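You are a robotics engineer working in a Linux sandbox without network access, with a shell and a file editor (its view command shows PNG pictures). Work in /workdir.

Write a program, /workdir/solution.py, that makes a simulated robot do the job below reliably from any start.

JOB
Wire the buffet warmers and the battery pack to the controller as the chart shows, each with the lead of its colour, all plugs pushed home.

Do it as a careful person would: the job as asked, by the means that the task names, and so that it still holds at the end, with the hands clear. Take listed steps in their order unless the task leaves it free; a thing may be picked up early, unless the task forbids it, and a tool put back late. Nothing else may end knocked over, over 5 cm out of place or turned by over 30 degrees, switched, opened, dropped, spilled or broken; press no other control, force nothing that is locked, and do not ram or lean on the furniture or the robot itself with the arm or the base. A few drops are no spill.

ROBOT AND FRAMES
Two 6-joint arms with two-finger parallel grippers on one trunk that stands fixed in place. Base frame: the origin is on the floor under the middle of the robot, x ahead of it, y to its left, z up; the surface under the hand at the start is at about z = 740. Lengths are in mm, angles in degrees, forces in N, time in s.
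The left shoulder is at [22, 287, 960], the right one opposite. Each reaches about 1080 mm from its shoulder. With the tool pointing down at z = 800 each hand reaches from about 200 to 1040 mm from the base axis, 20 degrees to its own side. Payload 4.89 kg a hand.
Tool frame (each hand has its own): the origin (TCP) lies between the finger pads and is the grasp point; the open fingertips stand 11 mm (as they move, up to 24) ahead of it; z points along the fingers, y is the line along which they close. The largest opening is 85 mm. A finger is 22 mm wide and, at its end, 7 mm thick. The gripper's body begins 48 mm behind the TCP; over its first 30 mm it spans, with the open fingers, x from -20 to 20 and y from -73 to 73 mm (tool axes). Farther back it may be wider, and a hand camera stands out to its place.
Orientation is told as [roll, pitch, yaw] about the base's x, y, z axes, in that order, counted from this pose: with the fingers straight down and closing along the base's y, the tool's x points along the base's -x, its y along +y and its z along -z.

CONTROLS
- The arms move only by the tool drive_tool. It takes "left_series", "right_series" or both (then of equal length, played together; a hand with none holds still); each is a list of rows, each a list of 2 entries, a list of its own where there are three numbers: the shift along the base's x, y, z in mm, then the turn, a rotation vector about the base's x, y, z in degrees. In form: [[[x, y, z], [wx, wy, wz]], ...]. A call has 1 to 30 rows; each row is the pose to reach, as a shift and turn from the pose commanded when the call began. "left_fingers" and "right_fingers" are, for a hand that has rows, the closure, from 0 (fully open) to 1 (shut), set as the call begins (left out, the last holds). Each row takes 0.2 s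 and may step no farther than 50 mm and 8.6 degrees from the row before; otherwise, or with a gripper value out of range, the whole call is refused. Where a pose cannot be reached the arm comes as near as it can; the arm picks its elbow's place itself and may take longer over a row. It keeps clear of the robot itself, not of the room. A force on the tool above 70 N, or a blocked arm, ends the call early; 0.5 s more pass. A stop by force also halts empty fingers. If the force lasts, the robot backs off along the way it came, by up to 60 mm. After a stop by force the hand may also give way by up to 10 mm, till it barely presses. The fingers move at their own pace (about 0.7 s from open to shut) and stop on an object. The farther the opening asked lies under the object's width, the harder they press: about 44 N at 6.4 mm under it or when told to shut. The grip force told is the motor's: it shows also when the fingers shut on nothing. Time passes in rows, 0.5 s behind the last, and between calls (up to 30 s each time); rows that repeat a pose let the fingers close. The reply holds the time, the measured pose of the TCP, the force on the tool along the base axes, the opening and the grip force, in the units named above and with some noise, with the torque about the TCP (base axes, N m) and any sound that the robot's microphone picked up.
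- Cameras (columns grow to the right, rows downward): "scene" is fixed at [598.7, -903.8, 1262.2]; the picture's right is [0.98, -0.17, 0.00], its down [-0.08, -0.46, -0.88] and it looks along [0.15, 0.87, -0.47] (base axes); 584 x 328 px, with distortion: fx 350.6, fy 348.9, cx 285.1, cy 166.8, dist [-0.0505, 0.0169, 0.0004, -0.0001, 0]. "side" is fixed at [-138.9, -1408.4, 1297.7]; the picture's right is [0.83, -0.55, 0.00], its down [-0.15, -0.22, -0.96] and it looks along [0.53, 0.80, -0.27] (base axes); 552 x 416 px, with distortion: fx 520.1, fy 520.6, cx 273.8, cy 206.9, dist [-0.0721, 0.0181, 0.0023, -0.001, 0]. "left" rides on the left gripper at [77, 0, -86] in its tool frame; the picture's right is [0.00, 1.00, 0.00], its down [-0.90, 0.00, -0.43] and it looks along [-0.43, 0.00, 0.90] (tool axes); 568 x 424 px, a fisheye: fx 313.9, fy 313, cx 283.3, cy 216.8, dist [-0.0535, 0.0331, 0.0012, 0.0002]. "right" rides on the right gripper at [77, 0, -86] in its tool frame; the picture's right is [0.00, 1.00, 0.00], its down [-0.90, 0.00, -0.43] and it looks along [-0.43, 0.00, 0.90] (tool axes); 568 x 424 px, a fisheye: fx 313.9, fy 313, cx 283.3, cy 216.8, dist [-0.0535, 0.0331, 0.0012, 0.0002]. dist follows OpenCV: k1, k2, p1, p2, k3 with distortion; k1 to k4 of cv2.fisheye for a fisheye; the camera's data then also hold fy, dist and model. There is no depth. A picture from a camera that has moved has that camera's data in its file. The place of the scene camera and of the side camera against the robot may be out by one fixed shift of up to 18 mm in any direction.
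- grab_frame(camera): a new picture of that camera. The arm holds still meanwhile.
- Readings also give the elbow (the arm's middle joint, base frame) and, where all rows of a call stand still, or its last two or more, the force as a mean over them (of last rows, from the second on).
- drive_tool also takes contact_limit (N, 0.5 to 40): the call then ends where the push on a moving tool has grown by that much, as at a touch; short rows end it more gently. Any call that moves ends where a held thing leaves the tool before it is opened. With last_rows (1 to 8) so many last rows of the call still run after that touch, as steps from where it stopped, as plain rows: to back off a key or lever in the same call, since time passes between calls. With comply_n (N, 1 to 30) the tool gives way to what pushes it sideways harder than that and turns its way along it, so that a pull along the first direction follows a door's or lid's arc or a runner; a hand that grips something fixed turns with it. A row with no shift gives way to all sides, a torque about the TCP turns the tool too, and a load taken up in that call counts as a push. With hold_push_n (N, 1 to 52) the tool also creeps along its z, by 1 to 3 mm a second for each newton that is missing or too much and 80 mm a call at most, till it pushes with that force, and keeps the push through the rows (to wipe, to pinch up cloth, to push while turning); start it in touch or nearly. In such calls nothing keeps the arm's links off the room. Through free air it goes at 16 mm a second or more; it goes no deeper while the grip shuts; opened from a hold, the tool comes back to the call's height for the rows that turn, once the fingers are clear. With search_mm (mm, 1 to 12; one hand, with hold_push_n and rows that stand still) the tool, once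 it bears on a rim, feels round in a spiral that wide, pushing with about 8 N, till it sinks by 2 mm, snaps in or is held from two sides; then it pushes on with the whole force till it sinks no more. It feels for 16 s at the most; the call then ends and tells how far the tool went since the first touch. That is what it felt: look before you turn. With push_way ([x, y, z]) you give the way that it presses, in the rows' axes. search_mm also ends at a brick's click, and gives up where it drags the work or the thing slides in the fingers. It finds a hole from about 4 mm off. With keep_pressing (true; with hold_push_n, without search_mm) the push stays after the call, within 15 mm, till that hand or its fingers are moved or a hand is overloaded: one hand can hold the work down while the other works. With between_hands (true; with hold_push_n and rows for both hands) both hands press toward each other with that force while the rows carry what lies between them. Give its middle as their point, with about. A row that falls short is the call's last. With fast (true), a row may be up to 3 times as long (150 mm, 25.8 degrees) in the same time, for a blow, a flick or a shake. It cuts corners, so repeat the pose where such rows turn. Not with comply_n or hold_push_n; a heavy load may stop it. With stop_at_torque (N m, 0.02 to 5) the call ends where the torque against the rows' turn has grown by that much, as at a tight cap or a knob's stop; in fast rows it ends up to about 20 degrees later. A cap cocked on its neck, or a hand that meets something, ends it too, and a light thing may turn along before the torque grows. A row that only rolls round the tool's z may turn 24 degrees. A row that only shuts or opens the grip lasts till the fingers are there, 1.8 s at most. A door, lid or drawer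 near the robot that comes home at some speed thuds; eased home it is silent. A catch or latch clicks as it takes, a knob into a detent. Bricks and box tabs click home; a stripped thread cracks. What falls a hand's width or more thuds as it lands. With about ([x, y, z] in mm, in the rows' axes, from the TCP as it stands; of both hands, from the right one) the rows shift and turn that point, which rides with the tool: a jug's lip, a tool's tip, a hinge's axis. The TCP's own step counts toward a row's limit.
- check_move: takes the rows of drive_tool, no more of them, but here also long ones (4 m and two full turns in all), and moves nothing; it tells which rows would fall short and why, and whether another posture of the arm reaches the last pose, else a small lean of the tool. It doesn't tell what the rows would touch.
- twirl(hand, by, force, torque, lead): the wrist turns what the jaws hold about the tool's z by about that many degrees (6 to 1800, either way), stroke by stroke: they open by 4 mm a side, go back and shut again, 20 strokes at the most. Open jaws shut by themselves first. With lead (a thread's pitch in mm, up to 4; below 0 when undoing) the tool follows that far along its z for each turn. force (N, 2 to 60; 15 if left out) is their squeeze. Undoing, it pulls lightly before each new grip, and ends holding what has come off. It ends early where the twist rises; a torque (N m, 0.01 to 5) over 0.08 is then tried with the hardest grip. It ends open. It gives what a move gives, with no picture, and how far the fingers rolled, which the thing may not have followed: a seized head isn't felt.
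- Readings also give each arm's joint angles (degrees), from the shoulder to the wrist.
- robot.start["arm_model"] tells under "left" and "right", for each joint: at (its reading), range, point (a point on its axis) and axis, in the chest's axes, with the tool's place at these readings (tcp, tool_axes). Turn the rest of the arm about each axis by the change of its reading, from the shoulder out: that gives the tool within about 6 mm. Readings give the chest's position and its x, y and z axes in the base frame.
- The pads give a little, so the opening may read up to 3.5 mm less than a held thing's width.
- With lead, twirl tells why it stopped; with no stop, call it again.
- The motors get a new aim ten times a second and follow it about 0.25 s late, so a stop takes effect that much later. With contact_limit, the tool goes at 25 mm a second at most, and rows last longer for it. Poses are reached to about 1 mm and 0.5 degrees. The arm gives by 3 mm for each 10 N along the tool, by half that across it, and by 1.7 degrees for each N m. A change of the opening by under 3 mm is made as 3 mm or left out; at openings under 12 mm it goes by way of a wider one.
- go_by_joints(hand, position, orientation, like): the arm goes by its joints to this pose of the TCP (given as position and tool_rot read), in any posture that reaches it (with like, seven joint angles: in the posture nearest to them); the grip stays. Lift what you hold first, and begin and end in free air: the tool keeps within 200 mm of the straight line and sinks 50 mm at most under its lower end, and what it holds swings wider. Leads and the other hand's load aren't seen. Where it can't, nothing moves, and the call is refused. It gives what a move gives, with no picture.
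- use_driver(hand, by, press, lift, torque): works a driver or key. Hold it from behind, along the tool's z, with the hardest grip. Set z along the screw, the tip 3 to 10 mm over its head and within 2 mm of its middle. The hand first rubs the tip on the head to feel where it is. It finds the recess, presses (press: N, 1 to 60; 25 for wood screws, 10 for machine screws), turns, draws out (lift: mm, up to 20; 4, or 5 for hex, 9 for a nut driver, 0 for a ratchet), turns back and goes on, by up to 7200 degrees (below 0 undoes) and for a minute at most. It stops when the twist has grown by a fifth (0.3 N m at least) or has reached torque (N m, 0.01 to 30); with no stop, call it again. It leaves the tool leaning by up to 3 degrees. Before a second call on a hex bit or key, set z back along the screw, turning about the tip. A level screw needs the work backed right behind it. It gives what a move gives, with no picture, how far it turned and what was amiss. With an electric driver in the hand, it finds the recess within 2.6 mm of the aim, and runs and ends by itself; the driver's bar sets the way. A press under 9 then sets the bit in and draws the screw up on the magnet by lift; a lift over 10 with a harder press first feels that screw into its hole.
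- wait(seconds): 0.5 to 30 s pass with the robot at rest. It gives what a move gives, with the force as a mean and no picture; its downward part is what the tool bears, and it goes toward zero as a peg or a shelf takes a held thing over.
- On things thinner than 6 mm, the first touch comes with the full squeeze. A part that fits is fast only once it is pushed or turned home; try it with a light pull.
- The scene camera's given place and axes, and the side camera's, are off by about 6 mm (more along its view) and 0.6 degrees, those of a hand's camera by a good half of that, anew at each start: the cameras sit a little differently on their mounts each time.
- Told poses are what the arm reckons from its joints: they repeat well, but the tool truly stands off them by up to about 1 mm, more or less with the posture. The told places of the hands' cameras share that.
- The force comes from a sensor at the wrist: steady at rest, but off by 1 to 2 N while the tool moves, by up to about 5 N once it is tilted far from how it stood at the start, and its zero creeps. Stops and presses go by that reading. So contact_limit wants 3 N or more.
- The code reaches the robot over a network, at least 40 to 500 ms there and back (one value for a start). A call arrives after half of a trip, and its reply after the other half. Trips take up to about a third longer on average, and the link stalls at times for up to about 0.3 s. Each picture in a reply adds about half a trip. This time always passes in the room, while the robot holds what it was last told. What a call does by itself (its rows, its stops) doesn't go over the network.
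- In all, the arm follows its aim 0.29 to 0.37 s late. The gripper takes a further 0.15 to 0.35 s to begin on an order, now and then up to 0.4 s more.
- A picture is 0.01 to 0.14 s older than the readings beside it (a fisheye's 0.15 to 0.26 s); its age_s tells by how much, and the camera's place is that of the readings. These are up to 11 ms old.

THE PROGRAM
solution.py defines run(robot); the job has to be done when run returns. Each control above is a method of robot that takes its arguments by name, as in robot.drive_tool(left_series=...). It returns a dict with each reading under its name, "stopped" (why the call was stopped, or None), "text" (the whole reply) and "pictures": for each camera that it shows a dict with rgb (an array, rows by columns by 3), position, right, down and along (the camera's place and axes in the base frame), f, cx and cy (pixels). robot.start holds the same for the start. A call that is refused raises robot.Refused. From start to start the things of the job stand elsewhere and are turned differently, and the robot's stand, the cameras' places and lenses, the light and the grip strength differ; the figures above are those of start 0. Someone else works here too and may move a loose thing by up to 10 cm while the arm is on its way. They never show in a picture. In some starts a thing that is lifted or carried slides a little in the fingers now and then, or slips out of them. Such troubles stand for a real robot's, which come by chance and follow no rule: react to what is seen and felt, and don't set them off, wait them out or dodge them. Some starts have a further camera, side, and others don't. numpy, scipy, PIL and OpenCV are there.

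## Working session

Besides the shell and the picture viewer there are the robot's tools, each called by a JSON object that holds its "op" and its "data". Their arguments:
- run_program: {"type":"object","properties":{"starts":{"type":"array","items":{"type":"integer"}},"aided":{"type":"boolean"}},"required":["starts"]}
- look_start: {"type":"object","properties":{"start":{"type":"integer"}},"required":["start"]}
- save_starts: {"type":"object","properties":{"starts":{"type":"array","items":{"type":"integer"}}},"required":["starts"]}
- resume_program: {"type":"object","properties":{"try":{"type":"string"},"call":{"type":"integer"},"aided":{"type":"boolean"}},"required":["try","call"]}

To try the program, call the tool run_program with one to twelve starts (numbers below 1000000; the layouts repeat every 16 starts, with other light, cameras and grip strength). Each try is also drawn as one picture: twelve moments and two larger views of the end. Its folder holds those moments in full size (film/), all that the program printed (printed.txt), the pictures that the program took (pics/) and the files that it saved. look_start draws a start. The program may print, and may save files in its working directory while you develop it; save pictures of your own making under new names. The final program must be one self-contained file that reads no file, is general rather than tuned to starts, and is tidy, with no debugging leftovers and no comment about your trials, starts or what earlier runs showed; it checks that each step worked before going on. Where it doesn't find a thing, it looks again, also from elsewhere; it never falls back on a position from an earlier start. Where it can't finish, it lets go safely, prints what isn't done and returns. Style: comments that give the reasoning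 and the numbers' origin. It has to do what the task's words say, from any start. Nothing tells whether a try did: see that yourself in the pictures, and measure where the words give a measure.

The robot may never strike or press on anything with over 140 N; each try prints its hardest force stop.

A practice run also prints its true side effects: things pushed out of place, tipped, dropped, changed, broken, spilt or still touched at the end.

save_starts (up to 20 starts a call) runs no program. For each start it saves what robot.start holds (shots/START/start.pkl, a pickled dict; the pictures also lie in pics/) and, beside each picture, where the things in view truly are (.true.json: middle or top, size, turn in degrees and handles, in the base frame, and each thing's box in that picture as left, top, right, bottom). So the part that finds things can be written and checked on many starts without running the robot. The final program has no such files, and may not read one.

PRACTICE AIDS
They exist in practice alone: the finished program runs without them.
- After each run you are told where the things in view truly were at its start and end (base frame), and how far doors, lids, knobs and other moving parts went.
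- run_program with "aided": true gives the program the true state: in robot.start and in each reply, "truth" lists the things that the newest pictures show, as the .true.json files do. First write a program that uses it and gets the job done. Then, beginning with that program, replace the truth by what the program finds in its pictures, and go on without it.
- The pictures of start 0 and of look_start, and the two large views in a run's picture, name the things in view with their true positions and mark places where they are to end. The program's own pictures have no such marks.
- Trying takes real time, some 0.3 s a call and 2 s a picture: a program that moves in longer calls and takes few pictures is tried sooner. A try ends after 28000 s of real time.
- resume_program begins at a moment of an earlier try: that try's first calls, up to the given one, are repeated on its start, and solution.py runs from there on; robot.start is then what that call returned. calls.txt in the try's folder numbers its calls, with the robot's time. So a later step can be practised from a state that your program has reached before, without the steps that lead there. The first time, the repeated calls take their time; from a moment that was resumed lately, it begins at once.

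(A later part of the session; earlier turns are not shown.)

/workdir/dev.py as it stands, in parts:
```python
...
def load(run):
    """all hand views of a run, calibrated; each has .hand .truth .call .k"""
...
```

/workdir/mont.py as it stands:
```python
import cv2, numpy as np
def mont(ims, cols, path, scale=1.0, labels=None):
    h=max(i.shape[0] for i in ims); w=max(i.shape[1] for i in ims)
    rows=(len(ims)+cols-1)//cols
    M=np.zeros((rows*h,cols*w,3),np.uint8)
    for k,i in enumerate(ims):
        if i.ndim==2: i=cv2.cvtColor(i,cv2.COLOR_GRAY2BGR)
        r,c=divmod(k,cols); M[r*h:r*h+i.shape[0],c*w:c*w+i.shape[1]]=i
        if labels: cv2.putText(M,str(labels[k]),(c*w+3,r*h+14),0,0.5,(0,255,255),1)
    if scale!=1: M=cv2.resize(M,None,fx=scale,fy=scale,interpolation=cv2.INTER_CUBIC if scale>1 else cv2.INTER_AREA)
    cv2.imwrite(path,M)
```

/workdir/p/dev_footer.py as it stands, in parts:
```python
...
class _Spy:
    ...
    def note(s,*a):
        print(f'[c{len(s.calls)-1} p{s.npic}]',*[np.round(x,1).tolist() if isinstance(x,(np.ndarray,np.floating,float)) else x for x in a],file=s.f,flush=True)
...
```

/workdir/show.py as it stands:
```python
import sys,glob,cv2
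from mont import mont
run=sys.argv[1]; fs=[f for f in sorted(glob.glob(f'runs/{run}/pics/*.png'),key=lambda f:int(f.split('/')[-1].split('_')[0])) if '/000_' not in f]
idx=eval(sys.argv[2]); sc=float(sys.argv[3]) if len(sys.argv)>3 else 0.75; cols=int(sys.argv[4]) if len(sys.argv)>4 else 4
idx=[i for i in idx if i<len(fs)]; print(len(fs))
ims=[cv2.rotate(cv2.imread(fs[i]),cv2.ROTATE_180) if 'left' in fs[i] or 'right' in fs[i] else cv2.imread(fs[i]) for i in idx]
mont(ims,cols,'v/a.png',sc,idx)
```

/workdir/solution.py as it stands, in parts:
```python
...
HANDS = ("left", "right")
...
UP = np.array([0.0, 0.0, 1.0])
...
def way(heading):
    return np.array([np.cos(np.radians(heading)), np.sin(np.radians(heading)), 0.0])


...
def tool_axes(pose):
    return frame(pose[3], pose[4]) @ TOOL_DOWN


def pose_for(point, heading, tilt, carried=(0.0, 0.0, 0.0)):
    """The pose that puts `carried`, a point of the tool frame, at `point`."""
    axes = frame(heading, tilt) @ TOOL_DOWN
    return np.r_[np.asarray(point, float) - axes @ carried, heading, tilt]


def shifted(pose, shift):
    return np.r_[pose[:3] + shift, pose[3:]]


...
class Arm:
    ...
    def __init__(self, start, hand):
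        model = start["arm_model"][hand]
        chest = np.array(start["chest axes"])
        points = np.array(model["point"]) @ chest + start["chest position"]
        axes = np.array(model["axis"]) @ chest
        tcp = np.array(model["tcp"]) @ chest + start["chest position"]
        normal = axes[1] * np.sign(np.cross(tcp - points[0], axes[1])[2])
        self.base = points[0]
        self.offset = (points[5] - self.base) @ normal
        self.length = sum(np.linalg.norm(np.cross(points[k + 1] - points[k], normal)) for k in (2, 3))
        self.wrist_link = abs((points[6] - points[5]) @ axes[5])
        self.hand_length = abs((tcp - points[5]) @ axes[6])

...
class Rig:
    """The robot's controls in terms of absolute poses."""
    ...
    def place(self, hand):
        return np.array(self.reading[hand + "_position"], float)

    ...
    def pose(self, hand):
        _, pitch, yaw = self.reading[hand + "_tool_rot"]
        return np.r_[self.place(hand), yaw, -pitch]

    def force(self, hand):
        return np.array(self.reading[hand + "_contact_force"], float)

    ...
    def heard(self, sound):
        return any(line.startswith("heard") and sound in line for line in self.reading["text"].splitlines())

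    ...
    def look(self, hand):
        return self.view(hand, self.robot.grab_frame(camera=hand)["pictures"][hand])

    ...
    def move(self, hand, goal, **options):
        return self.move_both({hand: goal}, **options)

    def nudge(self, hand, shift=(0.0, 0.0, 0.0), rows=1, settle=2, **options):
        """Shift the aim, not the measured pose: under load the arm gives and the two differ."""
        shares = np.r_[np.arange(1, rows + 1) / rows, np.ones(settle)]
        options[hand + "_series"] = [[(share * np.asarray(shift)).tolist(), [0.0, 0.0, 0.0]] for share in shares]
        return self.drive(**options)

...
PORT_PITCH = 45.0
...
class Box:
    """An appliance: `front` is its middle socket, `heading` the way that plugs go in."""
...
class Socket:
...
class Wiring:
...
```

```bash
cd /workdir && grep -v '  \. ' runs/012_start0/log.txt | cut -c1-220
```

```text
[c24 p16] mount left [3.1, -5.9, 8.7, 0.2, 0.0, 0.1] 0.3
[c24 p16] mount right [-2.1, 2.8, -4.6, 0.1, -0.0, -0.2] 0.3
[c24 p16] boxes ('warmer', [856.8, 328.4, 781.5], 15.6) ('warmer', [899.6, 187.5, 781.6], -0.1) ('controller', [899.8, -20.7, 781.7], 0.2) ('warmer', [858.9, -217.6, 782.2], 0.9) ('warmer', [859.1, -349.9, 782.2], -4.6) 
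[c24 p16] seen {'red': [[672.0, -292.0, 747.0], [713.0, -302.0, 748.0]], 'yellow': [[846.0, -47.0, 748.0], [805.0, -50.0, 748.0]], 'green': [[741.0, 40.0, 749.0], [700.0, 29.0, 748.0]], 'blue': [[706.0, 175.0, 748.0], [7
[c31 p19] find red [672.3, -291.7, 746.7] [712.9, -301.9, 747.7, 76.1, -0.4, -1.9, 100.0] [672.3, -291.8, 747.6, 75.6, -0.3, 1.5, 100.0]
[c31 p19] PLAN red right 0.0 [711.5, -307.7, 766.6, 76.1, 14.6] 26.0 15.0  port 2
[c34 p20] refit [712.9, -301.9, 747.7, 76.1, -0.5, -2.1]
[c36 p20] carried [-0.3, -0.0, 20.7] 14.6
[c39 p21] ring 98.6 [0.9, 0.2, 0.0] 0.2 0.3
[c41 p22] ring 98.3 [0.3, 0.2, 0.0] 0.2 0.1
[c45 p23] PUSHED port 2 True [0.8, 0.7, 1.1]
[c55 p26] find red [672.3, -291.8, 747.6]
[c61 p29] find red [749.1, -349.9, 781.8]
[c67 p32] find red [748.9, -217.6, 781.8]
[c73 p35] find red [728.5, -500.2, 781.8]
[c79 p38] find red [791.7, -19.7, 781.8]
[c86 p41] find red [789.6, 187.5, 781.8]
[c92 p44] find red [746.8, 328.4, 781.8]
[c99 p47] find red [672.3, -291.8, 747.6]
[c105 p50] find red [749.1, -349.9, 781.8]
[c111 p53] find red [748.9, -217.6, 781.8]
[c117 p56] find red [728.5, -500.2, 781.8]
[c123 p59] find red [791.7, -19.7, 781.8]
[c130 p62] find red [789.6, 187.5, 781.8]
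[c136 p65] find red [746.8, 328.4, 781.8]
[c143 p68] find red [672.3, -291.8, 747.6]
[c149 p71] find red [749.1, -349.9, 781.8]
[c155 p74] find red [748.9, -217.6, 781.8]
[c161 p77] find red [728.5, -500.2, 781.8]
[c167 p80] find red [791.7, -19.7, 781.8]
[c174 p83] find red [789.6, 187.5, 781.8]
[c180 p86] find red [746.8, 328.4, 781.8]
[c186 p89] find blue [706.4, 174.8, 747.9] [746.7, 186.5, 746.6, -73.4, -0.3, -3.5, 100.0] [706.2, 174.6, 746.9, -74.0, 0.4, -4.4, 100.0]
[c186 p89] PLAN blue left 0.0 [744.9, 192.5, 766.6, -73.4, 14.7] 26.0 15.0  box 1
[c189 p90] refit [746.8, 186.6, 746.3, -74.0, 0.4, -2.4]
[c191 p90] carried [-1.4, -0.0, 20.9] 14.4
[c194 p91] ring 98.7 [-0.8, 0.5, 0.0] -0.1 -0.5
[c196 p92] ring 98.7 [0.5, -0.1, 0.0] -0.1 -0.1
[c200 p93] PUSHED box 1 True [7.5, -0.4, -1.2]
[c210 p96] find blue [706.2, 174.6, 746.9]
[c222 p102] find blue [796.8, 187.4, 781.8] [705.1, 173.3, 747.4, -69.5, 0.2, -5.6, 97.9]
[c222 p102] PLAN blue left 0.0 [702.9, 179.1, 766.7, -69.5, 15.2] 26.0 15.0  port 1
[c225 p103] refit [705.3, 173.3, 747.0, -69.7, 0.2, -4.0]
[c227 p103] carried [-0.7, -0.0, 21.9] 15.0
[c230 p104] ring 88.4 [-1.5, 0.1, 0.0] 0.2 -0.5
[c232 p105] ring 85.4 [-0.1, -0.1, 0.0] 0.2 -0.2
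[c236 p106] PUSHED port 1 True [2.0, 0.0, 0.7]
[c246 p109] find green [740.6, 39.5, 748.5] [739.9, 41.2, 747.5, 104.5, 1.0, 4.0, 100.0] [699.2, 31.1, 747.7, 104.1, 1.4, 3.8, 100.0]
[c246 p109] PLAN green right 0.0 [741.5, 34.9, 766.7, 104.5, 16.0] 26.0 15.0  box 3
[c250 p110] refit [740.2, 41.1, 746.9, 104.1, 0.3, 3.7]
[c252 p110] carried [-0.9, 0.0, 20.8] 15.7
[c255 p111] ring 99.4 [1.0, 0.1, 0.0] 0.9 1.0
[c257 p112] ring 99.5 [-0.1, 0.3, 0.0] 0.9 0.9
[c261 p113] PUSHED box 3 True [42.8, 1.2, 1.0]
[c271 p116] find green [699.2, 31.1, 747.7] [722.3, 22.8, 749.3, 81.9, -7.2, 0.9, 100.0]
[c271 p116] PLAN green right 0.0 [721.8, 19.6, 765.9, 81.9, 7.8] 26.0 15.0  port 4
[c274 p117] refit [722.2, 22.8, 749.3, 81.4, -8.1, 0.2]
[c276 p117] carried [-1.3, -0.0, 17.0] 15.7
[c280 p118] ring 98.0 [-1.4, -0.8, 0.0] 0.2 0.1
[c283 p119] ring 97.6 [0.5, 0.6, 0.0] 0.2 0.1
[c287 p120] PUSHED port 4 True [3.3, -0.4, -0.2]
[c297 p123] find white [771.7, -119.4, 747.2] [772.9, -118.1, 748.6, 60.2, -2.6, -3.8, 98.0] [809.4, -138.7, 748.3, 61.3, 1.4, 0.6, 95.8]
[c297 p123] PLAN white right 0.0 [806.3, -144.3, 766.8, 61.3, 16.4] 26.0 15.0  box 5
[c300 p124] refit [809.3, -138.7, 748.3, 61.5, 1.5, -0.6]
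[c302 p124] carried [-0.2, -0.0, 20.9] 16.5
[c305 p125] ring 98.2 [-0.1, 0.6, 0.0] 11.4 11.5
[c307 p126] ring 98.4 [-0.0, 0.0, 0.0] 11.4 10.7
[c311 p127] PUSHED box 5 True [58.2, 0.4, 0.9]
[c327 p133] find white [772.9, -118.1, 748.6] [713.9, -2.6, 748.9, 87.3, 0.6, 2.7, 99.0]
[c327 p133] PLAN white right 0.0 [713.6, -8.5, 766.7, 87.3, 15.6] 26.0 15.0  port 5
[c330 p134] refit [714.0, -2.6, 748.5, 87.7, 0.3, 1.3]
[c332 p134] carried [-0.4, 0.0, 20.7] 15.3
[c335 p135] ring 98.2 [-3.3, -0.2, 0.0] 0.2 0.0
[c337 p136] ring 98.3 [0.1, 0.2, 0.0] 0.2 0.1
[c341 p137] PUSHED port 5 True [-0.0, 0.2, 1.3]
[c351 p140] find yellow [846.2, -46.7, 747.7] [846.6, -46.5, 747.6, -86.3, 0.1, -0.8, 95.8] [805.2, -49.6, 749.3, -84.8, -2.7, 11.8, 74.3]
[c351 p140] PLAN yellow right 7.4 [805.1, -49.5, 765.8, -84.8, 7.3] 20.0 10.0  box 4
[c354 p141] refit [805.0, -49.8, 748.6, -85.2, -7.2, 5.3]
[c356 p141] carried [2.1, 0.0, 19.7] 14.7
[c359 p142] ring 99.4 [0.3, -0.2, 0.0] -4.6 -4.7
[c361 p143] ring 99.2 [-0.1, 0.4, 0.0] -4.6 -4.3
[c365 p144] PUSHED box 4 True [43.9, -4.8, 1.8]
[c375 p147] find yellow [846.6, -46.5, 747.6] [876.9, -103.5, 748.2, -0.4, -0.8, 2.5, 80.2]
[c375 p147] PLAN yellow right 18.2 [835.9, -101.8, 763.6, 1.8, 0.0] 18.0 0.0 cable [796.4, -160.6, 770.8, 0.0, 0.0]
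[c392 p150] find yellow [796.4, -160.6, 770.8]
[c398 p153] find yellow [792.5, -215.4, 781.8]
[c410 p159] find yellow [791.2, -20.0, 781.8] [841.8, -122.0, 756.0, -20.7, -23.9, -5.4, 88.3]
[c410 p159] PLAN yellow right 1.9 [836.1, -119.8, 773.9, -20.7, 2.1] 26.0 26.0  port 3
[c413 p160] refit [841.9, -121.8, 755.7, -20.5, -25.0, -3.8]
[c415 p160] carried [-5.5, 0.0, 17.8] 26.9
[c419 p161] ring 74.9 [-8.3, 5.5, 0.0] 0.2 -3.2
[c423 p162] ring 77.8 [0.3, 0.2, 0.0] 0.2 -3.2
[c427 p163] PUSHED port 3 False [4.1, -3.0, 5.0]
[c437 p166] find red [672.3, -291.8, 747.6]
[c443 p169] find red [792.7, -358.0, 781.8]
[c449 p172] find red [792.5, -215.4, 781.8]
[c455 p175] find red [785.4, -487.7, 781.8]
[c461 p178] find red [783.3, -14.2, 781.8]
[c468 p181] find red [796.8, 187.4, 781.8]
[c474 p184] find red [746.8, 328.4, 781.8]
[c481 p187] find red [672.3, -291.8, 747.6]
[c487 p190] find red [792.7, -358.0, 781.8]
[c493 p193] find red [792.5, -215.4, 781.8]
[c499 p196] find red [785.4, -487.7, 781.8]
[c505 p199] find red [783.3, -14.2, 781.8]
[c512 p202] find red [796.8, 187.4, 781.8]
[c518 p205] find red [746.8, 328.4, 781.8]
[c525 p208] find red [672.3, -291.8, 747.6]
[c531 p211] find red [792.7, -358.0, 781.8]
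[c537 p214] find red [792.5, -215.4, 781.8]
[c543 p217] find red [785.4, -487.7, 781.8]
[c549 p220] find red [783.3, -14.2, 781.8]
[c556 p223] find red [796.8, 187.4, 781.8]
[c562 p226] find red [746.8, 328.4, 781.8]
[c569 p229] find red [672.3, -291.8, 747.6]
[c575 p232] find red [792.7, -358.0, 781.8]
[c581 p235] find red [792.5, -215.4, 781.8]
[c587 p238] find red [785.4, -487.7, 781.8]
[c593 p241] find red [783.3, -14.2, 781.8]
[c600 p244] find red [796.8, 187.4, 781.8]
[c606 p247] find red [746.8, 328.4, 781.8]
[c613 p250] find red [672.3, -291.8, 747.6]
[c619 p253] find red [792.7, -358.0, 781.8]
[c625 p256] find red [792.5, -215.4, 781.8]
[c631 p259] find red [785.4, -487.7, 781.8]
[c637 p262] find red [783.3, -14.2, 781.8]
[c644 p265] find red [796.8, 187.4, 781.8]
[c650 p268] find red [746.8, 328.4, 781.8]
[c657 p271] find red [672.3, -291.8, 747.6]
[c663 p274] find red [792.7, -358.0, 781.8]
[c669 p277] find red [792.5, -215.4, 781.8]
[c675 p280] find red [785.4, -487.7, 781.8]
[c681 p283] find red [783.3, -14.2, 781.8]
[c688 p286] find red [796.8, 187.4, 781.8]
[c694 p289] find red [746.8, 328.4, 781.8]
[c701 p292] find red [672.3, -291.8, 747.6]
[c707 p295] find red [792.7, -358.0, 781.8]
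[c713 p298] find red [792.5, -215.4, 781.8]
[c719 p301] find red [785.4, -487.7, 781.8]
[c725 p304] find red [783.3, -14.2, 781.8]
[c732 p307] find red [796.8, 187.4, 781.8]
[c738 p310] find red [746.8, 328.4, 781.8]
[c745 p313] find red [672.3, -291.8, 747.6]
[c751 p316] find red [792.7, -358.0, 781.8]
[c757 p319] find red [792.5, -215.4, 781.8]
[c763 p322] find red [785.4, -487.7, 781.8]
[c769 p325] find red [783.3, -14.2, 781.8]
[c776 p328] find red [796.8, 187.4, 781.8]
[c782 p331] find red [746.8, 328.4, 781.8]
[c789 p334] find red [672.3, -291.8, 747.6]
[c795 p337] find red [792.7, -358.0, 781.8]
[c801 p340] find red [792.5, -215.4, 781.8]
[c807 p343] find red [785.4, -487.7, 781.8]
[c813 p346] find red [783.3, -14.2, 781.8]
[c820 p349] find red [796.8, 187.4, 781.8]
[c826 p352] find red [746.8, 328.4, 781.8]
[c839 p358] real 1934.5 cpu 41.7
```

```bash
cd /workdir && python show.py 012_start0 "[20,22,23,35,93,94,113,127,130,137,144,147,157,160,161,162,172,175,355,352]" 0.62 5; awk '/c32 /,/c49 /' runs/012_start0/log.txt | cut -c1-250; awk '/c260 /,/c265 /' runs/012_start0/log.txt | cut -c1-250; awk '/c376 /,/c386 /' runs/012_start0/log.txt | cut -c1-250;  awk '/c413 /,/c430 /' runs/012_start0/log.txt | cut -c1-250
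```

```text
358
[c32 p19]   . r [711.6, -307.5, 889.7] [-14.9, 76.0] F [0.2, -0.4, -0.3] w 25.6 t 52.3
[c33 p19]   . r [711.1, -308.1, 811.7] [-14.6, 76.3] F [0.0, 0.8, 0.6] w 25.6 t 54.4
[c34 p20] refit [712.9, -301.9, 747.7, 76.1, -0.5, -2.1]
[c35 p20]   . r [711.6, -307.3, 766.8] [-14.5, 75.8] F [0.0, -0.3, 0.6] w 25.6 t 58.0
[c36 p20]   . r [711.6, -307.3, 766.8] [-14.6, 75.8] F [0.0, -0.2, 0.6] w 14.0 t 60.3
[c36 p20] carried [-0.3, -0.0, 20.7] 14.6
[c37 p20]   . r [711.4, -307.3, 889.9] [-14.6, 75.9] F [0.1, 0.2, -0.5] w 14.0 t 62.4
[c38 p20]   . r [839.0, 56.4, 886.5] [-14.5, 0.3] F [0.1, -0.5, -0.4] w 14.0 t 67.8
[c39 p21] ring 98.6 [0.9, 0.2, 0.0] 0.2 0.3
[c40 p21]   . r [840.5, -8.0, 886.9] [-14.5, 0.3] F [0.5, 0.0, -0.5] w 14.0 t 70.3
[c41 p22] ring 98.3 [0.3, 0.2, 0.0] 0.2 0.1
[c42 p22]   . r [846.8, 24.3, 827.1] [-14.9, -0.2] F [0.0, -0.2, -0.3] w 14.0 t 73.0
[c44 p23]   . r [864.3, 24.8, 801.4] [-14.5, 0.2] F [-0.4, 0.1, -0.4] w 14.0 t 75.0
[c45 p23]   . r [881.8, 25.6, 803.3] [-9.7, -0.3] F [-2.9, 0.6, 2.2] w 14.0 t 80.2 the right tool went since the first touch: [9.1, 1.0, 1.3] heard: snap stopped in row 5 (right hand): it sank and bears again, or is held from two sides; the commanded
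[c45 p23] PUSHED port 2 True [0.8, 0.7, 1.1]
[c46 p23]   . r [881.7, 25.6, 803.2] [-9.8, -0.3] F [-1.0, -0.5, 2.2] w 14.0 t 81.6
[c47 p23]   . r [881.6, 25.3, 802.5] [-9.8, -0.3] F [0.0, -0.1, -0.5] w 25.6 t 84.1
[c48 p23]   . r [875.5, 25.8, 837.3] [-10.0, -0.5] F [0.4, 0.1, -0.5] w 25.6 t 85.5
[c49 p23]   . r [875.4, 26.1, 889.3] [-9.9, -0.5] F [-0.2, -0.1, -0.6] w 25.6 t 86.6
[c260 p113]   . r [822.3, -218.0, 801.0] [-15.8, 1.0] F [0.5, -0.4, -0.4] w 14.0 t 414.9
[c261 p113]   . r [883.4, -215.6, 803.4] [-6.2, 0.3] F [-5.9, 1.0, 1.7] w 14.0 t 423.5 the right tool went since the first touch: [51.8, 2.2, 1.6] heard: snap stopped in row 5 (right hand): it sank and bears again, or is held from two sides; the comm
[c261 p113] PUSHED box 3 True [42.8, 1.2, 1.0]
[c262 p113]   . r [883.3, -215.6, 803.3] [-6.5, 0.5] F [2.4, 0.0, 0.9] w 14.0 t 424.8
[c263 p113]   . r [882.9, -215.6, 802.5] [-6.0, 0.5] F [0.3, -0.1, -0.4] w 25.6 t 427.4
[c264 p113]   . r [879.1, -215.2, 837.4] [-6.0, 0.5] F [0.0, 0.1, -0.6] w 25.6 t 428.7
[c265 p113]   . r [879.1, -215.3, 890.3] [-6.0, 0.5] F [-0.1, -0.5, -0.9] w 25.6 t 429.9
[c376 p147]   . r [835.9, -101.9, 889.7] [0.0, 1.6] F [0.3, -0.3, -0.7] w 18.0 t 648.6
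[c377 p147]   . r [836.3, -101.7, 808.5] [0.0, 1.6] F [0.3, -0.4, -0.1] w 18.0 t 651.0
[c378 p147]   . r [835.8, -102.2, 764.4] [0.0, 1.6] F [-0.1, -0.1, 2.6] w 18.0 t 654.3
[c379 p147]   . r [836.1, -103.2, 764.3] [-0.1, 1.8] F [0.8, -3.1, 2.1] w 2.8 t 656.8
[c380 p147]   . r [835.2, -101.4, 889.4] [-0.1, 1.9] F [-0.4, -0.4, -1.5] w 2.8 t 659.0 heard: pop
[c381 p147]   . r [796.8, -161.1, 889.3] [0.4, -0.2] F [0.4, 0.5, -1.4] w 2.8 t 660.5
[c382 p147]   . r [796.1, -160.2, 796.3] [-0.2, -0.1] F [0.3, 0.2, -0.1] w 2.8 t 662.3
[c383 p147]   . r [796.7, -160.9, 770.6] [-0.1, 0.3] F [0.2, 0.4, -0.3] w 2.8 t 664.6
[c384 p147]   . r [796.7, -160.9, 770.7] [-0.1, 0.3] F [0.2, 0.3, -0.3] w 25.6 t 667.2
[c385 p147]   . r [796.4, -160.8, 806.1] [-0.2, 0.3] F [0.2, 0.2, -1.4] w 25.6 t 668.5
[c386 p147]   . r [796.5, -160.9, 889.7] [-0.2, 0.3] F [0.1, 0.1, -0.8] w 25.6 t 669.9
[c413 p160] refit [841.9, -121.8, 755.7, -20.5, -25.0, -3.8]
[c414 p160]   . r [836.0, -120.1, 774.4] [-1.9, -20.3] F [0.5, 0.2, 0.4] w 26.4 t 707.7
[c415 p160]   . r [836.1, -120.0, 773.3] [-1.9, -20.3] F [0.0, 0.5, -0.1] w 14.0 t 710.0
[c415 p160] carried [-5.5, 0.0, 17.8] 26.9
[c416 p160]   . r [836.1, -119.8, 890.2] [-1.8, -20.4] F [0.4, 0.0, -1.4] w 14.0 t 712.0
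[c417 p160]   . r [833.0, 12.0, 890.4] [-27.2, -0.1] F [0.8, -0.2, -1.5] w 14.0 t 714.3
[c418 p160]   . r [833.2, 11.7, 879.7] [-27.1, 0.1] F [0.7, 0.1, -1.0] w 14.0 t 715.9
[c419 p161] ring 74.9 [-8.3, 5.5, 0.0] 0.2 -3.2
[c420 p161]   . r [833.3, 11.3, 889.7] [-26.6, 0.6] F [0.8, 0.0, -2.0] w 14.0 t 717.1
[c421 p161]   . r [825.3, -46.7, 890.0] [-27.0, 0.1] F [0.8, 0.5, -1.2] w 14.0 t 718.6
[c422 p161]   . r [825.0, -46.3, 879.7] [-27.2, 0.2] F [1.0, 0.5, -1.1] w 14.0 t 720.1
[c423 p162] ring 77.8 [0.3, 0.2, 0.0] 0.2 -3.2
[c424 p162]   . r [832.4, -14.3, 820.4] [-26.8, -0.1] F [1.0, 0.3, -0.7] w 14.0 t 722.8
[c426 p163]   . r [848.7, -14.4, 795.6] [-26.8, -0.1] F [0.6, 0.4, -0.6] w 14.0 t 724.9
[c427 p163]   . r [869.7, -16.5, 801.3] [-21.8, -1.2] F [-4.7, -0.1, 1.1] w 14.0 t 732.1 the right tool went since the first touch: [15.6, -2.3, 5.9] stopped in row 5 (right hand): it sank and bears again, or is held from two sides; the commanded pos
[c427 p163] PUSHED port 3 False [4.1, -3.0, 5.0]
[c428 p163]   . r [869.6, -16.5, 801.1] [-22.2, -1.2] F [2.9, 0.2, 0.9] w 14.0 t 733.4
[c429 p163]   . r [868.4, -16.5, 801.0] [-21.9, -1.2] F [0.6, 0.0, -0.9] w 25.6 t 735.8
[c430 p163]   . r [855.6, -15.3, 833.5] [-22.1, -1.3] F [1.0, 0.1, -1.3] w 25.6 t 737.1
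```

View /workdir/v/a.png

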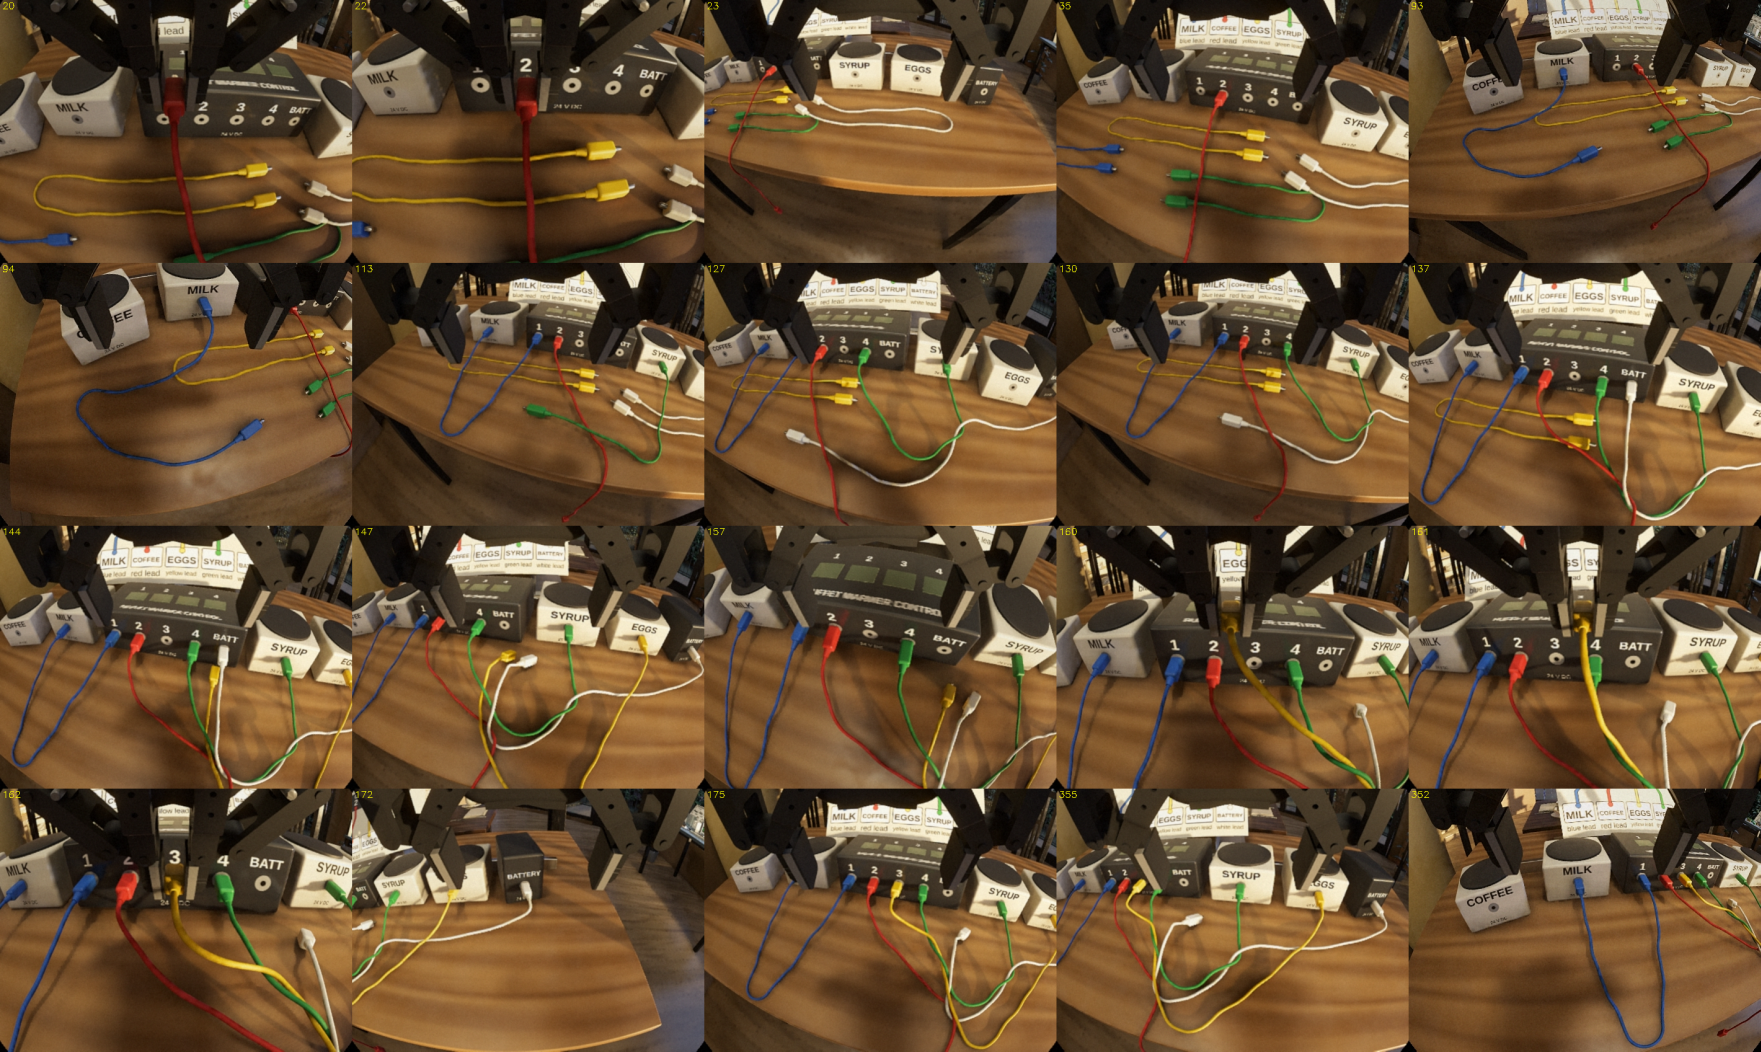

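```bash
cd /workdir && mkdir -p e && cat > e/head.py <<'E'

import pickle as _pk
def resume_job(robot, run, mounts, boxes, filled=()):
    st=_pk.load(open(f'/workdir/runs/{run}/calls.pkl','rb'))[0][2]
    for k in st:
        if k not in robot.start: robot.start[k]=st[k]
    J=Wiring(robot); J.rig.mounts={h:np.array(m) for h,m in zip(HANDS,mounts)}
    J.boxes=B=[Box(*b) for b in boxes]
    for port, (colour, k) in enumerate((("blue", 1), ("red", 0), ("yellow", 4), ("green", 3), ("white", 5))):
        J.sockets += [Socket(f"port {port + 1}", colour, B[2], (2 - port) * PORT_PITCH), Socket(f"box {k}", colour, B[k])]
    for s in J.sockets: s.filled=s.name in filled
    return J
E
grep boxes runs/012_start0/log.txt; python - <<'E'
import pickle
st=pickle.load(open('/workdir/runs/012_start0/calls.pkl','rb'))[0][2]
open('/workdir/e/model.py','w').write('\n_MODEL='+repr({k:st[k] for k in ('arm_model','chest axes','chest position')})+'\n')
E
cat > e/1.py <<'E'
def run(robot):
    note(list(robot.start))
    for k in _MODEL: robot.start.setdefault(k,_MODEL[k])
    rig=Rig(robot); h='right'
    rig.move('left',np.array([640,330,960,-80,38.]))
    a=rig.pose(h); b=shifted(a,UP*123); c=np.array([839,56,886,0,14.5])
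    rig.look('left')
    for p in [(a+b)/2,b]+[b+(c-b)*t for t in np.arange(1,8)/7]:
        rig.move(h,p,step=20,settle=1); rig.look('left')
E
cat p/[0-9]*.py e/model.py e/1.py p/dev_footer.py > solution.py; sed -n 36,38p runs/012_start0/calls.txt | cut -c1-150
```

```text
[c24 p16] boxes ('warmer', [856.8, 328.4, 781.5], 15.6) ('warmer', [899.6, 187.5, 781.6], -0.1) ('controller', [899.8, -20.7, 781.7], 0.2) ('warmer', [858.9, -217.6, 782.2], 0.9) ('warmer', [859.1, -349.9, 782.2], -4.6) ('battery', [838.5, -500.2, 781.9], 11.4)
36 60.3 s drive_tool
37 62.4 s drive_tool
38 67.8 s drive_tool
```

{"op": "resume_program", "data": {"try": "012_start0", "call": 36}}

```text
start 0: the program ran to its end; ended at 80 s after 20 calls; force stops 0; side effects: wm red lead b is still touched; picture: runs/013_start0/film.png
truly, at the start (base frame, mm): red lead middle [657.0, -436.0, 743.0]; red plug middle [672.0, -291.0, 747.0], turned 22.0 degrees; red plug middle [712.0, -301.0, 747.0], turned 62.0 degrees; blue lead middle [687.0, 319.0, 743.0]; blue plug middle [707.0, 175.0, 747.0], turned 93.0 degrees; blue plug middle [747.0, 187.0, 747.0], turned 97.0 degrees; yellow lead middle [814.0, 118.0, 743.0]; yellow plug middle [805.0, -49.0, 747.0], turned 82.0 degrees; yellow plug middle [847.0, -46.0, 747.0], turned 122.0 degrees; green lead middle [735.0, -79.0, 743.0]; green plug middle [700.0, 31.0, 747.0], turned 132.0 degrees; green plug middle [741.0, 41.0, 747.0], turned 104.0 degrees; white lead middle [770.0, -287.0, 743.0]; white plug middle [772.0, -118.0, 747.0], turned -128.0 degrees; white plug middle [809.0, -138.0, 747.0], turned 40.0 degrees; battery pack middle [897.0, -487.0, 791.0], turned -79.0 degrees
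truly, at the end (base frame, mm): red lead middle [683.0, 1.0, 719.0]; red plug middle [664.0, -12.0, 485.0], turned -62.0 degrees; red plug middle [844.0, 56.0, 866.0], turned 5.0 degrees; blue lead middle [687.0, 319.0, 743.0]; blue plug middle [707.0, 175.0, 747.0], turned 93.0 degrees; blue plug middle [747.0, 187.0, 747.0], turned 97.0 degrees; yellow lead middle [814.0, 118.0, 743.0]; yellow plug middle [805.0, -49.0, 747.0], turned 82.0 degrees; yellow plug middle [847.0, -46.0, 747.0], turned 122.0 degrees; green lead middle [735.0, -79.0, 743.0]; green plug middle [700.0, 31.0, 747.0], turned 132.0 degrees; green plug middle [741.0, 41.0, 747.0], turned 104.0 degrees; white lead middle [770.0, -287.0, 743.0]; white plug middle [772.0, -118.0, 747.0], turned -135.0 degrees; white plug middle [809.0, -138.0, 747.0], turned 25.0 degrees; warmer controller middle [960.0, -20.0, 784.0], turned -90.0 degrees
```

```bash
cd /workdir && head -1 runs/013_start0/log.txt | cut -c1-500; python show.py 013_start0 "range(10)" 0.6 5
```

```text
[c0 p0] ['stopped', 'text', 't', 'left_position', 'left_tool_rot', 'left_contact_force', 'left_mean force', 'left_wrist_torque', 'left_gripper_width', 'left_grasp_force', 'left_joint angles', 'left_elbow', 'right_position', 'right_tool_rot', 'right_contact_force', 'right_mean force', 'right_wrist_torque', 'right_gripper_width', 'right_grasp_force', 'right_joint angles', 'right_elbow', "right joints allow a turn about the tool's z of", 'chest position', 'chest axes', 'pictures', 'arm_model']
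10
```

View /workdir/v/a.png

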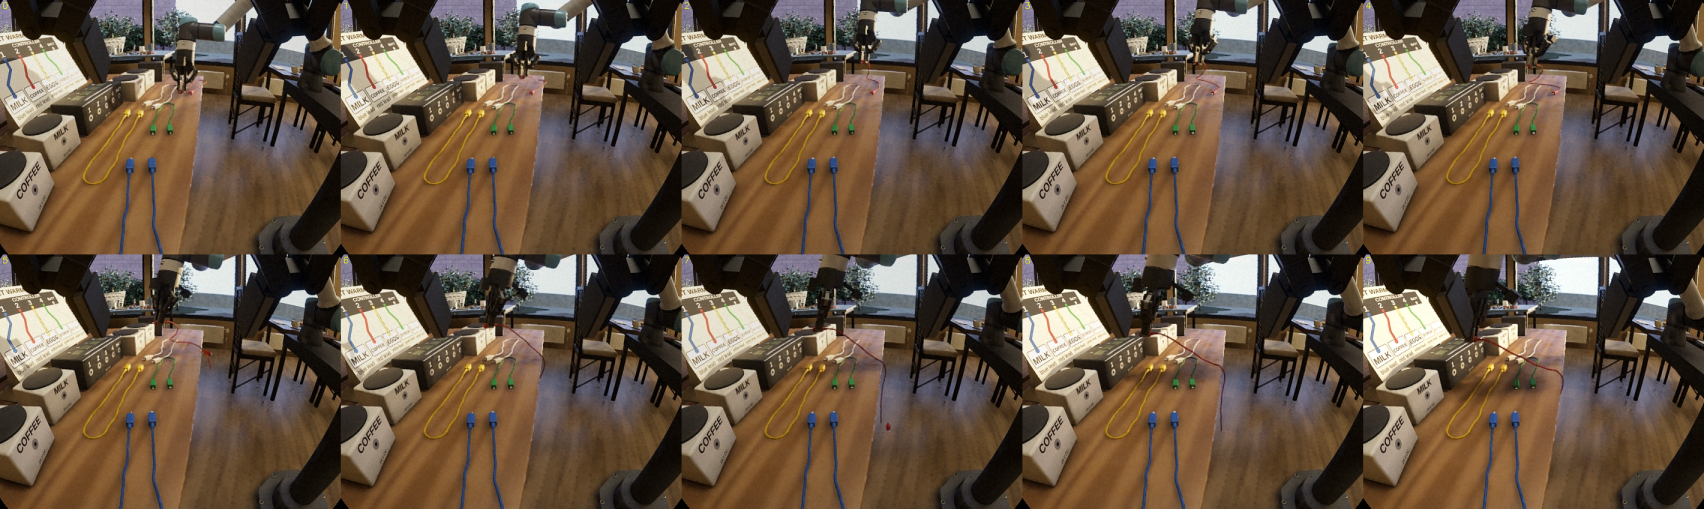

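```bash
cd /workdir && python - <<'E'
from dev import *
fs=[f for f in sorted(glob.glob('runs/013_start0/pics/*.png')) if '/000_' not in f]
mont([cv2.rotate(cv2.imread(f),cv2.ROTATE_180)[80:240,220:380] for f in fs[-10:]],5,'v/a.png',2.0)
E
```

```text
(no output)
```

View /workdir/v/a.png

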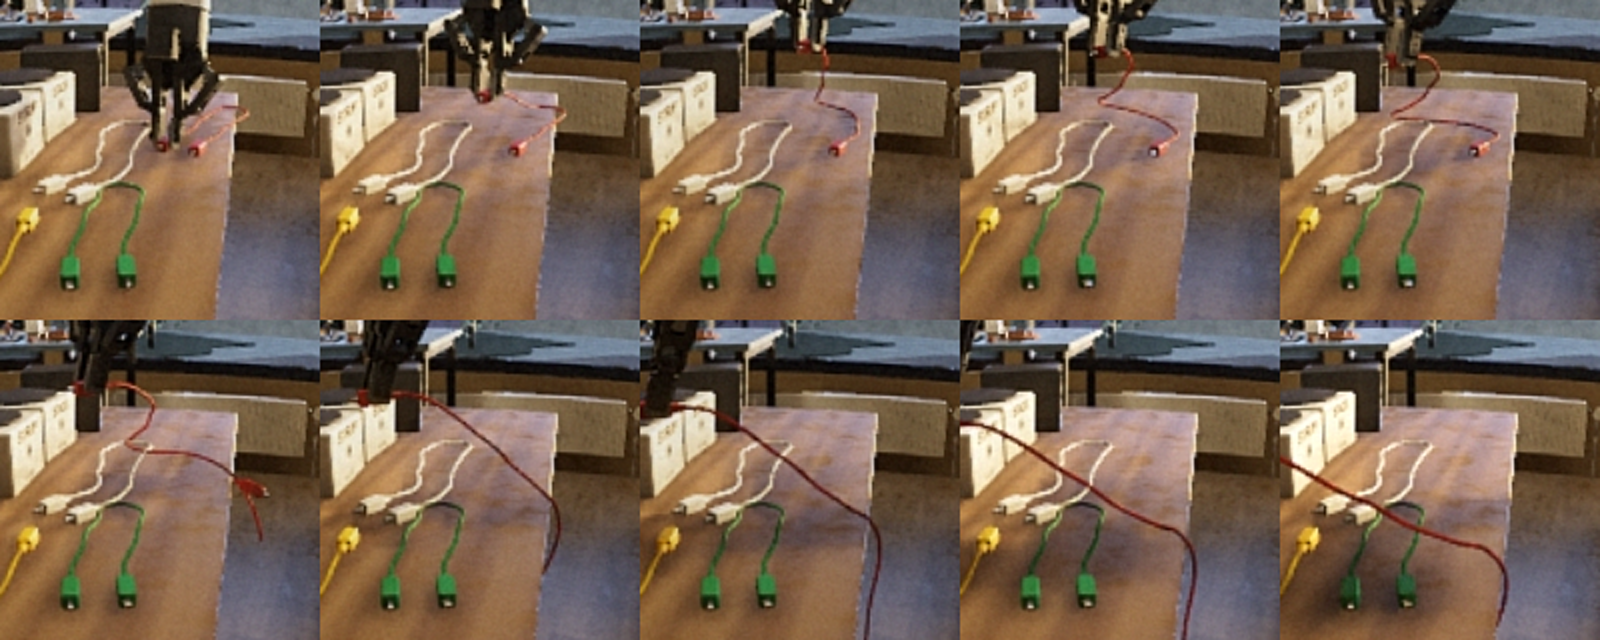

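```bash
cd /workdir && cat > e/2.py <<'E'
def run(robot):
    rig=Rig(robot); h='right'; p0=rig.pose(h)
    def line(): return f"{rig.place(h)[0]-p0[0]:.1f}:{rig.force(h)[0]:.0f}"+('SNAP' if rig.heard('snap') else '')+('POP' if rig.heard('pop') else '')
    for dy,dz,dh,dt in ((0,0,0,0),(1.5,0,0,0),(-1.5,0,0,0),(2.5,0,0,0),(-2.5,0,0,0),(0,1.5,0,0),(0,-1.5,0,0),(0,2.5,0,0),(0,-2.5,0,0),(0,3.5,0,0),(-3.5,0,0,0),(0,0,8,0),(0,0,0,8)):
        tip=np.array([-0.3,0,20.7])+26*way(0)@tool_axes(p0)
        p=pose_for(p0[:3]+tool_axes(p0)@tip+(0,dy,dz),p0[3]+dh,p0[4]+dt,tip)
        rig.move(h,p,settle=1); out=[]; first=not(dy or dz or dh or dt)
        rig.nudge(h,(3,0,0),settle=0)
        for k in range(24):
            rig.nudge(h,(1 if first else 2.5,0,0),settle=1); out.append(line())
            if rig.force(h)[0]<-22 or (not first and rig.heard('snap')): break
        out.append(str(np.round(rig.pose(h)-p,1))+str(rig.force(h)))
        for k in range(14 if first else 0):
            rig.nudge(h,(-1.5,0,0),settle=1); out.append(line())
        rig.move(h,p,step=5,settle=1); out.append(line())
        note('T',(dy,dz,dh,dt),*out)
    rig.look(h)
E
cat p/[0-9]*.py e/2.py p/dev_footer.py > solution.py
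```

```text
(no output)
```

{"op": "resume_program", "data": {"try": "012_start0", "call": 44}}

```text
start 0: the program ran to its end; ended at 280 s after 175 calls; force stops 0; side effects: wm red lead b is still touched; picture: runs/014_start0/film.png
truly, at the start (base frame, mm): red lead middle [657.0, -436.0, 743.0]; red plug middle [672.0, -291.0, 747.0], turned 22.0 degrees; red plug middle [712.0, -301.0, 747.0], turned 62.0 degrees; blue lead middle [687.0, 319.0, 743.0]; blue plug middle [707.0, 175.0, 747.0], turned 93.0 degrees; blue plug middle [747.0, 187.0, 747.0], turned 97.0 degrees; yellow lead middle [814.0, 118.0, 743.0]; yellow plug middle [805.0, -49.0, 747.0], turned 82.0 degrees; yellow plug middle [847.0, -46.0, 747.0], turned 122.0 degrees; green lead middle [735.0, -79.0, 743.0]; green plug middle [700.0, 31.0, 747.0], turned 132.0 degrees; green plug middle [741.0, 41.0, 747.0], turned 104.0 degrees; white lead middle [770.0, -287.0, 743.0]; white plug middle [772.0, -118.0, 747.0], turned -128.0 degrees; white plug middle [809.0, -138.0, 747.0], turned 40.0 degrees; battery pack middle [897.0, -487.0, 791.0], turned -79.0 degrees
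truly, at the end (base frame, mm): red lead middle [683.0, 16.0, 684.0]; red plug middle [633.0, 19.0, 467.0], turned -95.0 degrees; red plug middle [878.0, 23.0, 780.0], turned 7.0 degrees; blue lead middle [687.0, 319.0, 743.0]; blue plug middle [707.0, 175.0, 747.0], turned 93.0 degrees; blue plug middle [747.0, 187.0, 747.0], turned 97.0 degrees; yellow lead middle [814.0, 118.0, 743.0]; yellow plug middle [805.0, -49.0, 747.0], turned 82.0 degrees; yellow plug middle [847.0, -46.0, 747.0], turned 122.0 degrees; green lead middle [735.0, -79.0, 743.0]; green plug middle [700.0, 31.0, 747.0], turned 51.0 degrees; green plug middle [741.0, 41.0, 747.0], turned 104.0 degrees; white lead middle [770.0, -287.0, 743.0]; white plug middle [772.0, -118.0, 747.0], turned -133.0 degrees; white plug middle [809.0, -138.0, 747.0], turned 24.0 degrees; warmer controller middle [955.0, -20.0, 784.0], turned -88.0 degrees
```

```bash
cd /workdir && grep -v '  \. ' runs/014_start0/log.txt | cut -c1-600
```

```text
[c37 p0] T (0, 0, 0, 0) 4.6:-0 5.1:-0 6.0:-1 6.7:-2 7.8:-3 8.1:-4 9.1:-5 9.5:-7 10.3:-8 10.6:-10 11.3:-12 12.2:-11 13.7:-11 14.5:-11SNAP 15.3:-12 15.3:-15 15.6:-18 16.2:-19 16.3:-21 16.3:-24 [16.3  0.8  0.6 -0.1 -0.8][-24.1  -2.2   3.2] 16.3:-21 16.3:-17 16.2:-12 16.2:-8 16.1:0 16.0:3 15.9:8 15.0:10 13.3:11 12.3:11 7.1:1POP 5.9:0 4.0:1 2.8:1 -0.5:0
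[c46 p0] T (1.5, 0, 0, 0) 5.6:0 7.5:-1 9.2:-5 10.9:-8 12.1:-12 15.1:-11SNAP [15.1 -0.6  0.2 -0.2 -0.2][-11.1  -5.7   3.6] 3.8:0POP
[c56 p0] T (-1.5, 0, 0, 0) 5.0:-0 6.7:-1 9.1:-4 10.4:-8 11.8:-12 14.0:-11 16.2:-13SNAP [16.2  2.2  0.4  0.  -0.3][-12.7   1.1   1.5] 6.1:7
[c65 p0] T (2.5, 0, 0, 0) 2.4:-1 2.6:-11 2.8:-17 8.3:-10 10.4:-11 12.3:-14SNAP [12.3 -3.   0.4 -0.2 -0.7][-13.5  -6.4   3.3] 7.0:8
[c75 p0] T (-2.5, 0, 0, 0) 1.5:-0 2.9:-3 3.1:-14 3.7:-18 6.5:-16 8.5:-18 8.6:-25 [ 8.6  6.  -0.6  0.9 -1.5][-25.   -1.9   3.3] 7.7:2
[c84 p0] T (0, 1.5, 0, 0) 5.6:-1 8.0:-4 8.1:-10 8.2:-16 10.2:-17 10.3:-28 [10.3 -1.3  1.7 -0.6 -1.2][-28.   -2.3   3.3] 8.6:0
[c96 p0] T (0, -1.5, 0, 0) 4.8:-0 7.5:0 9.7:-0 11.6:-3 13.0:-6 13.9:-12 14.9:-16 17.0:-19 17.2:-26 [17.2  0.6 -0.9  0.3 -1.5][-25.8  -3.8   1.3] 10.0:9
[c108 p0] T (0, 2.5, 0, 0) 1.0:-4 3.0:-6 4.9:-7 7.2:-7 9.9:-7 11.8:-7 15.0:-8 15.1:-13 18.5:-12SNAP [18.5  2.  -4.1  0.  -0.9][-11.9   2.   -9.6] 5.0:4
[c121 p0] T (0, -2.5, 0, 0) 3.5:-4 5.1:-6 7.6:-7 10.0:-7 12.7:-7 14.7:-7 16.8:-8 17.4:-14 19.2:-16 19.4:-26 [19.4  2.7  1.8 -0.2 -1. ][-25.5  -2.7  -7.4] 9.7:6
[c135 p0] T (0, 3.5, 0, 0) 2.3:-4 4.3:-6 6.0:-7 8.4:-7 11.1:-7 13.7:-8 16.1:-7 18.1:-9 19.4:-14 19.6:-18 19.8:-28 [19.8  2.9 -0.7 -0.2 -1.4][-27.6  -0.3  -5.8] 10.5:4
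[c148 p0] T (-3.5, 0, 0, 0) 3.1:-2 5.2:-5 6.7:-7 9.5:-7 11.8:-7 14.6:-7 17.0:-8 18.8:-10 19.3:-16 19.7:-24 [19.7  3.4  2.5  0.1 -0.8][-23.8  -0.4  -8.3] 8.7:4
[c161 p0] T (0, 0, 8, 0) 3.2:-5 5.2:-7 7.0:-9 9.8:-7 11.9:-8 14.8:-8 16.3:-11 18.3:-12 18.4:-19 18.5:-25 [18.2  3.2  1.  -0.8 -0.6][-25.3  -0.4  -5.9] 9.9:4
[c174 p0] T (0, 0, 0, 8) 0.8:-6 2.9:-7 4.3:-9 7.0:-10 8.9:-10 10.6:-10 13.5:-10 14.4:-16 15.9:-21 16.3:-27 [18.8  2.1  2.8  0.4 -1.2][-26.7  -3.9  -2.4] 8.2:8
[c175 p1] real 524.5 cpu 0.8
```

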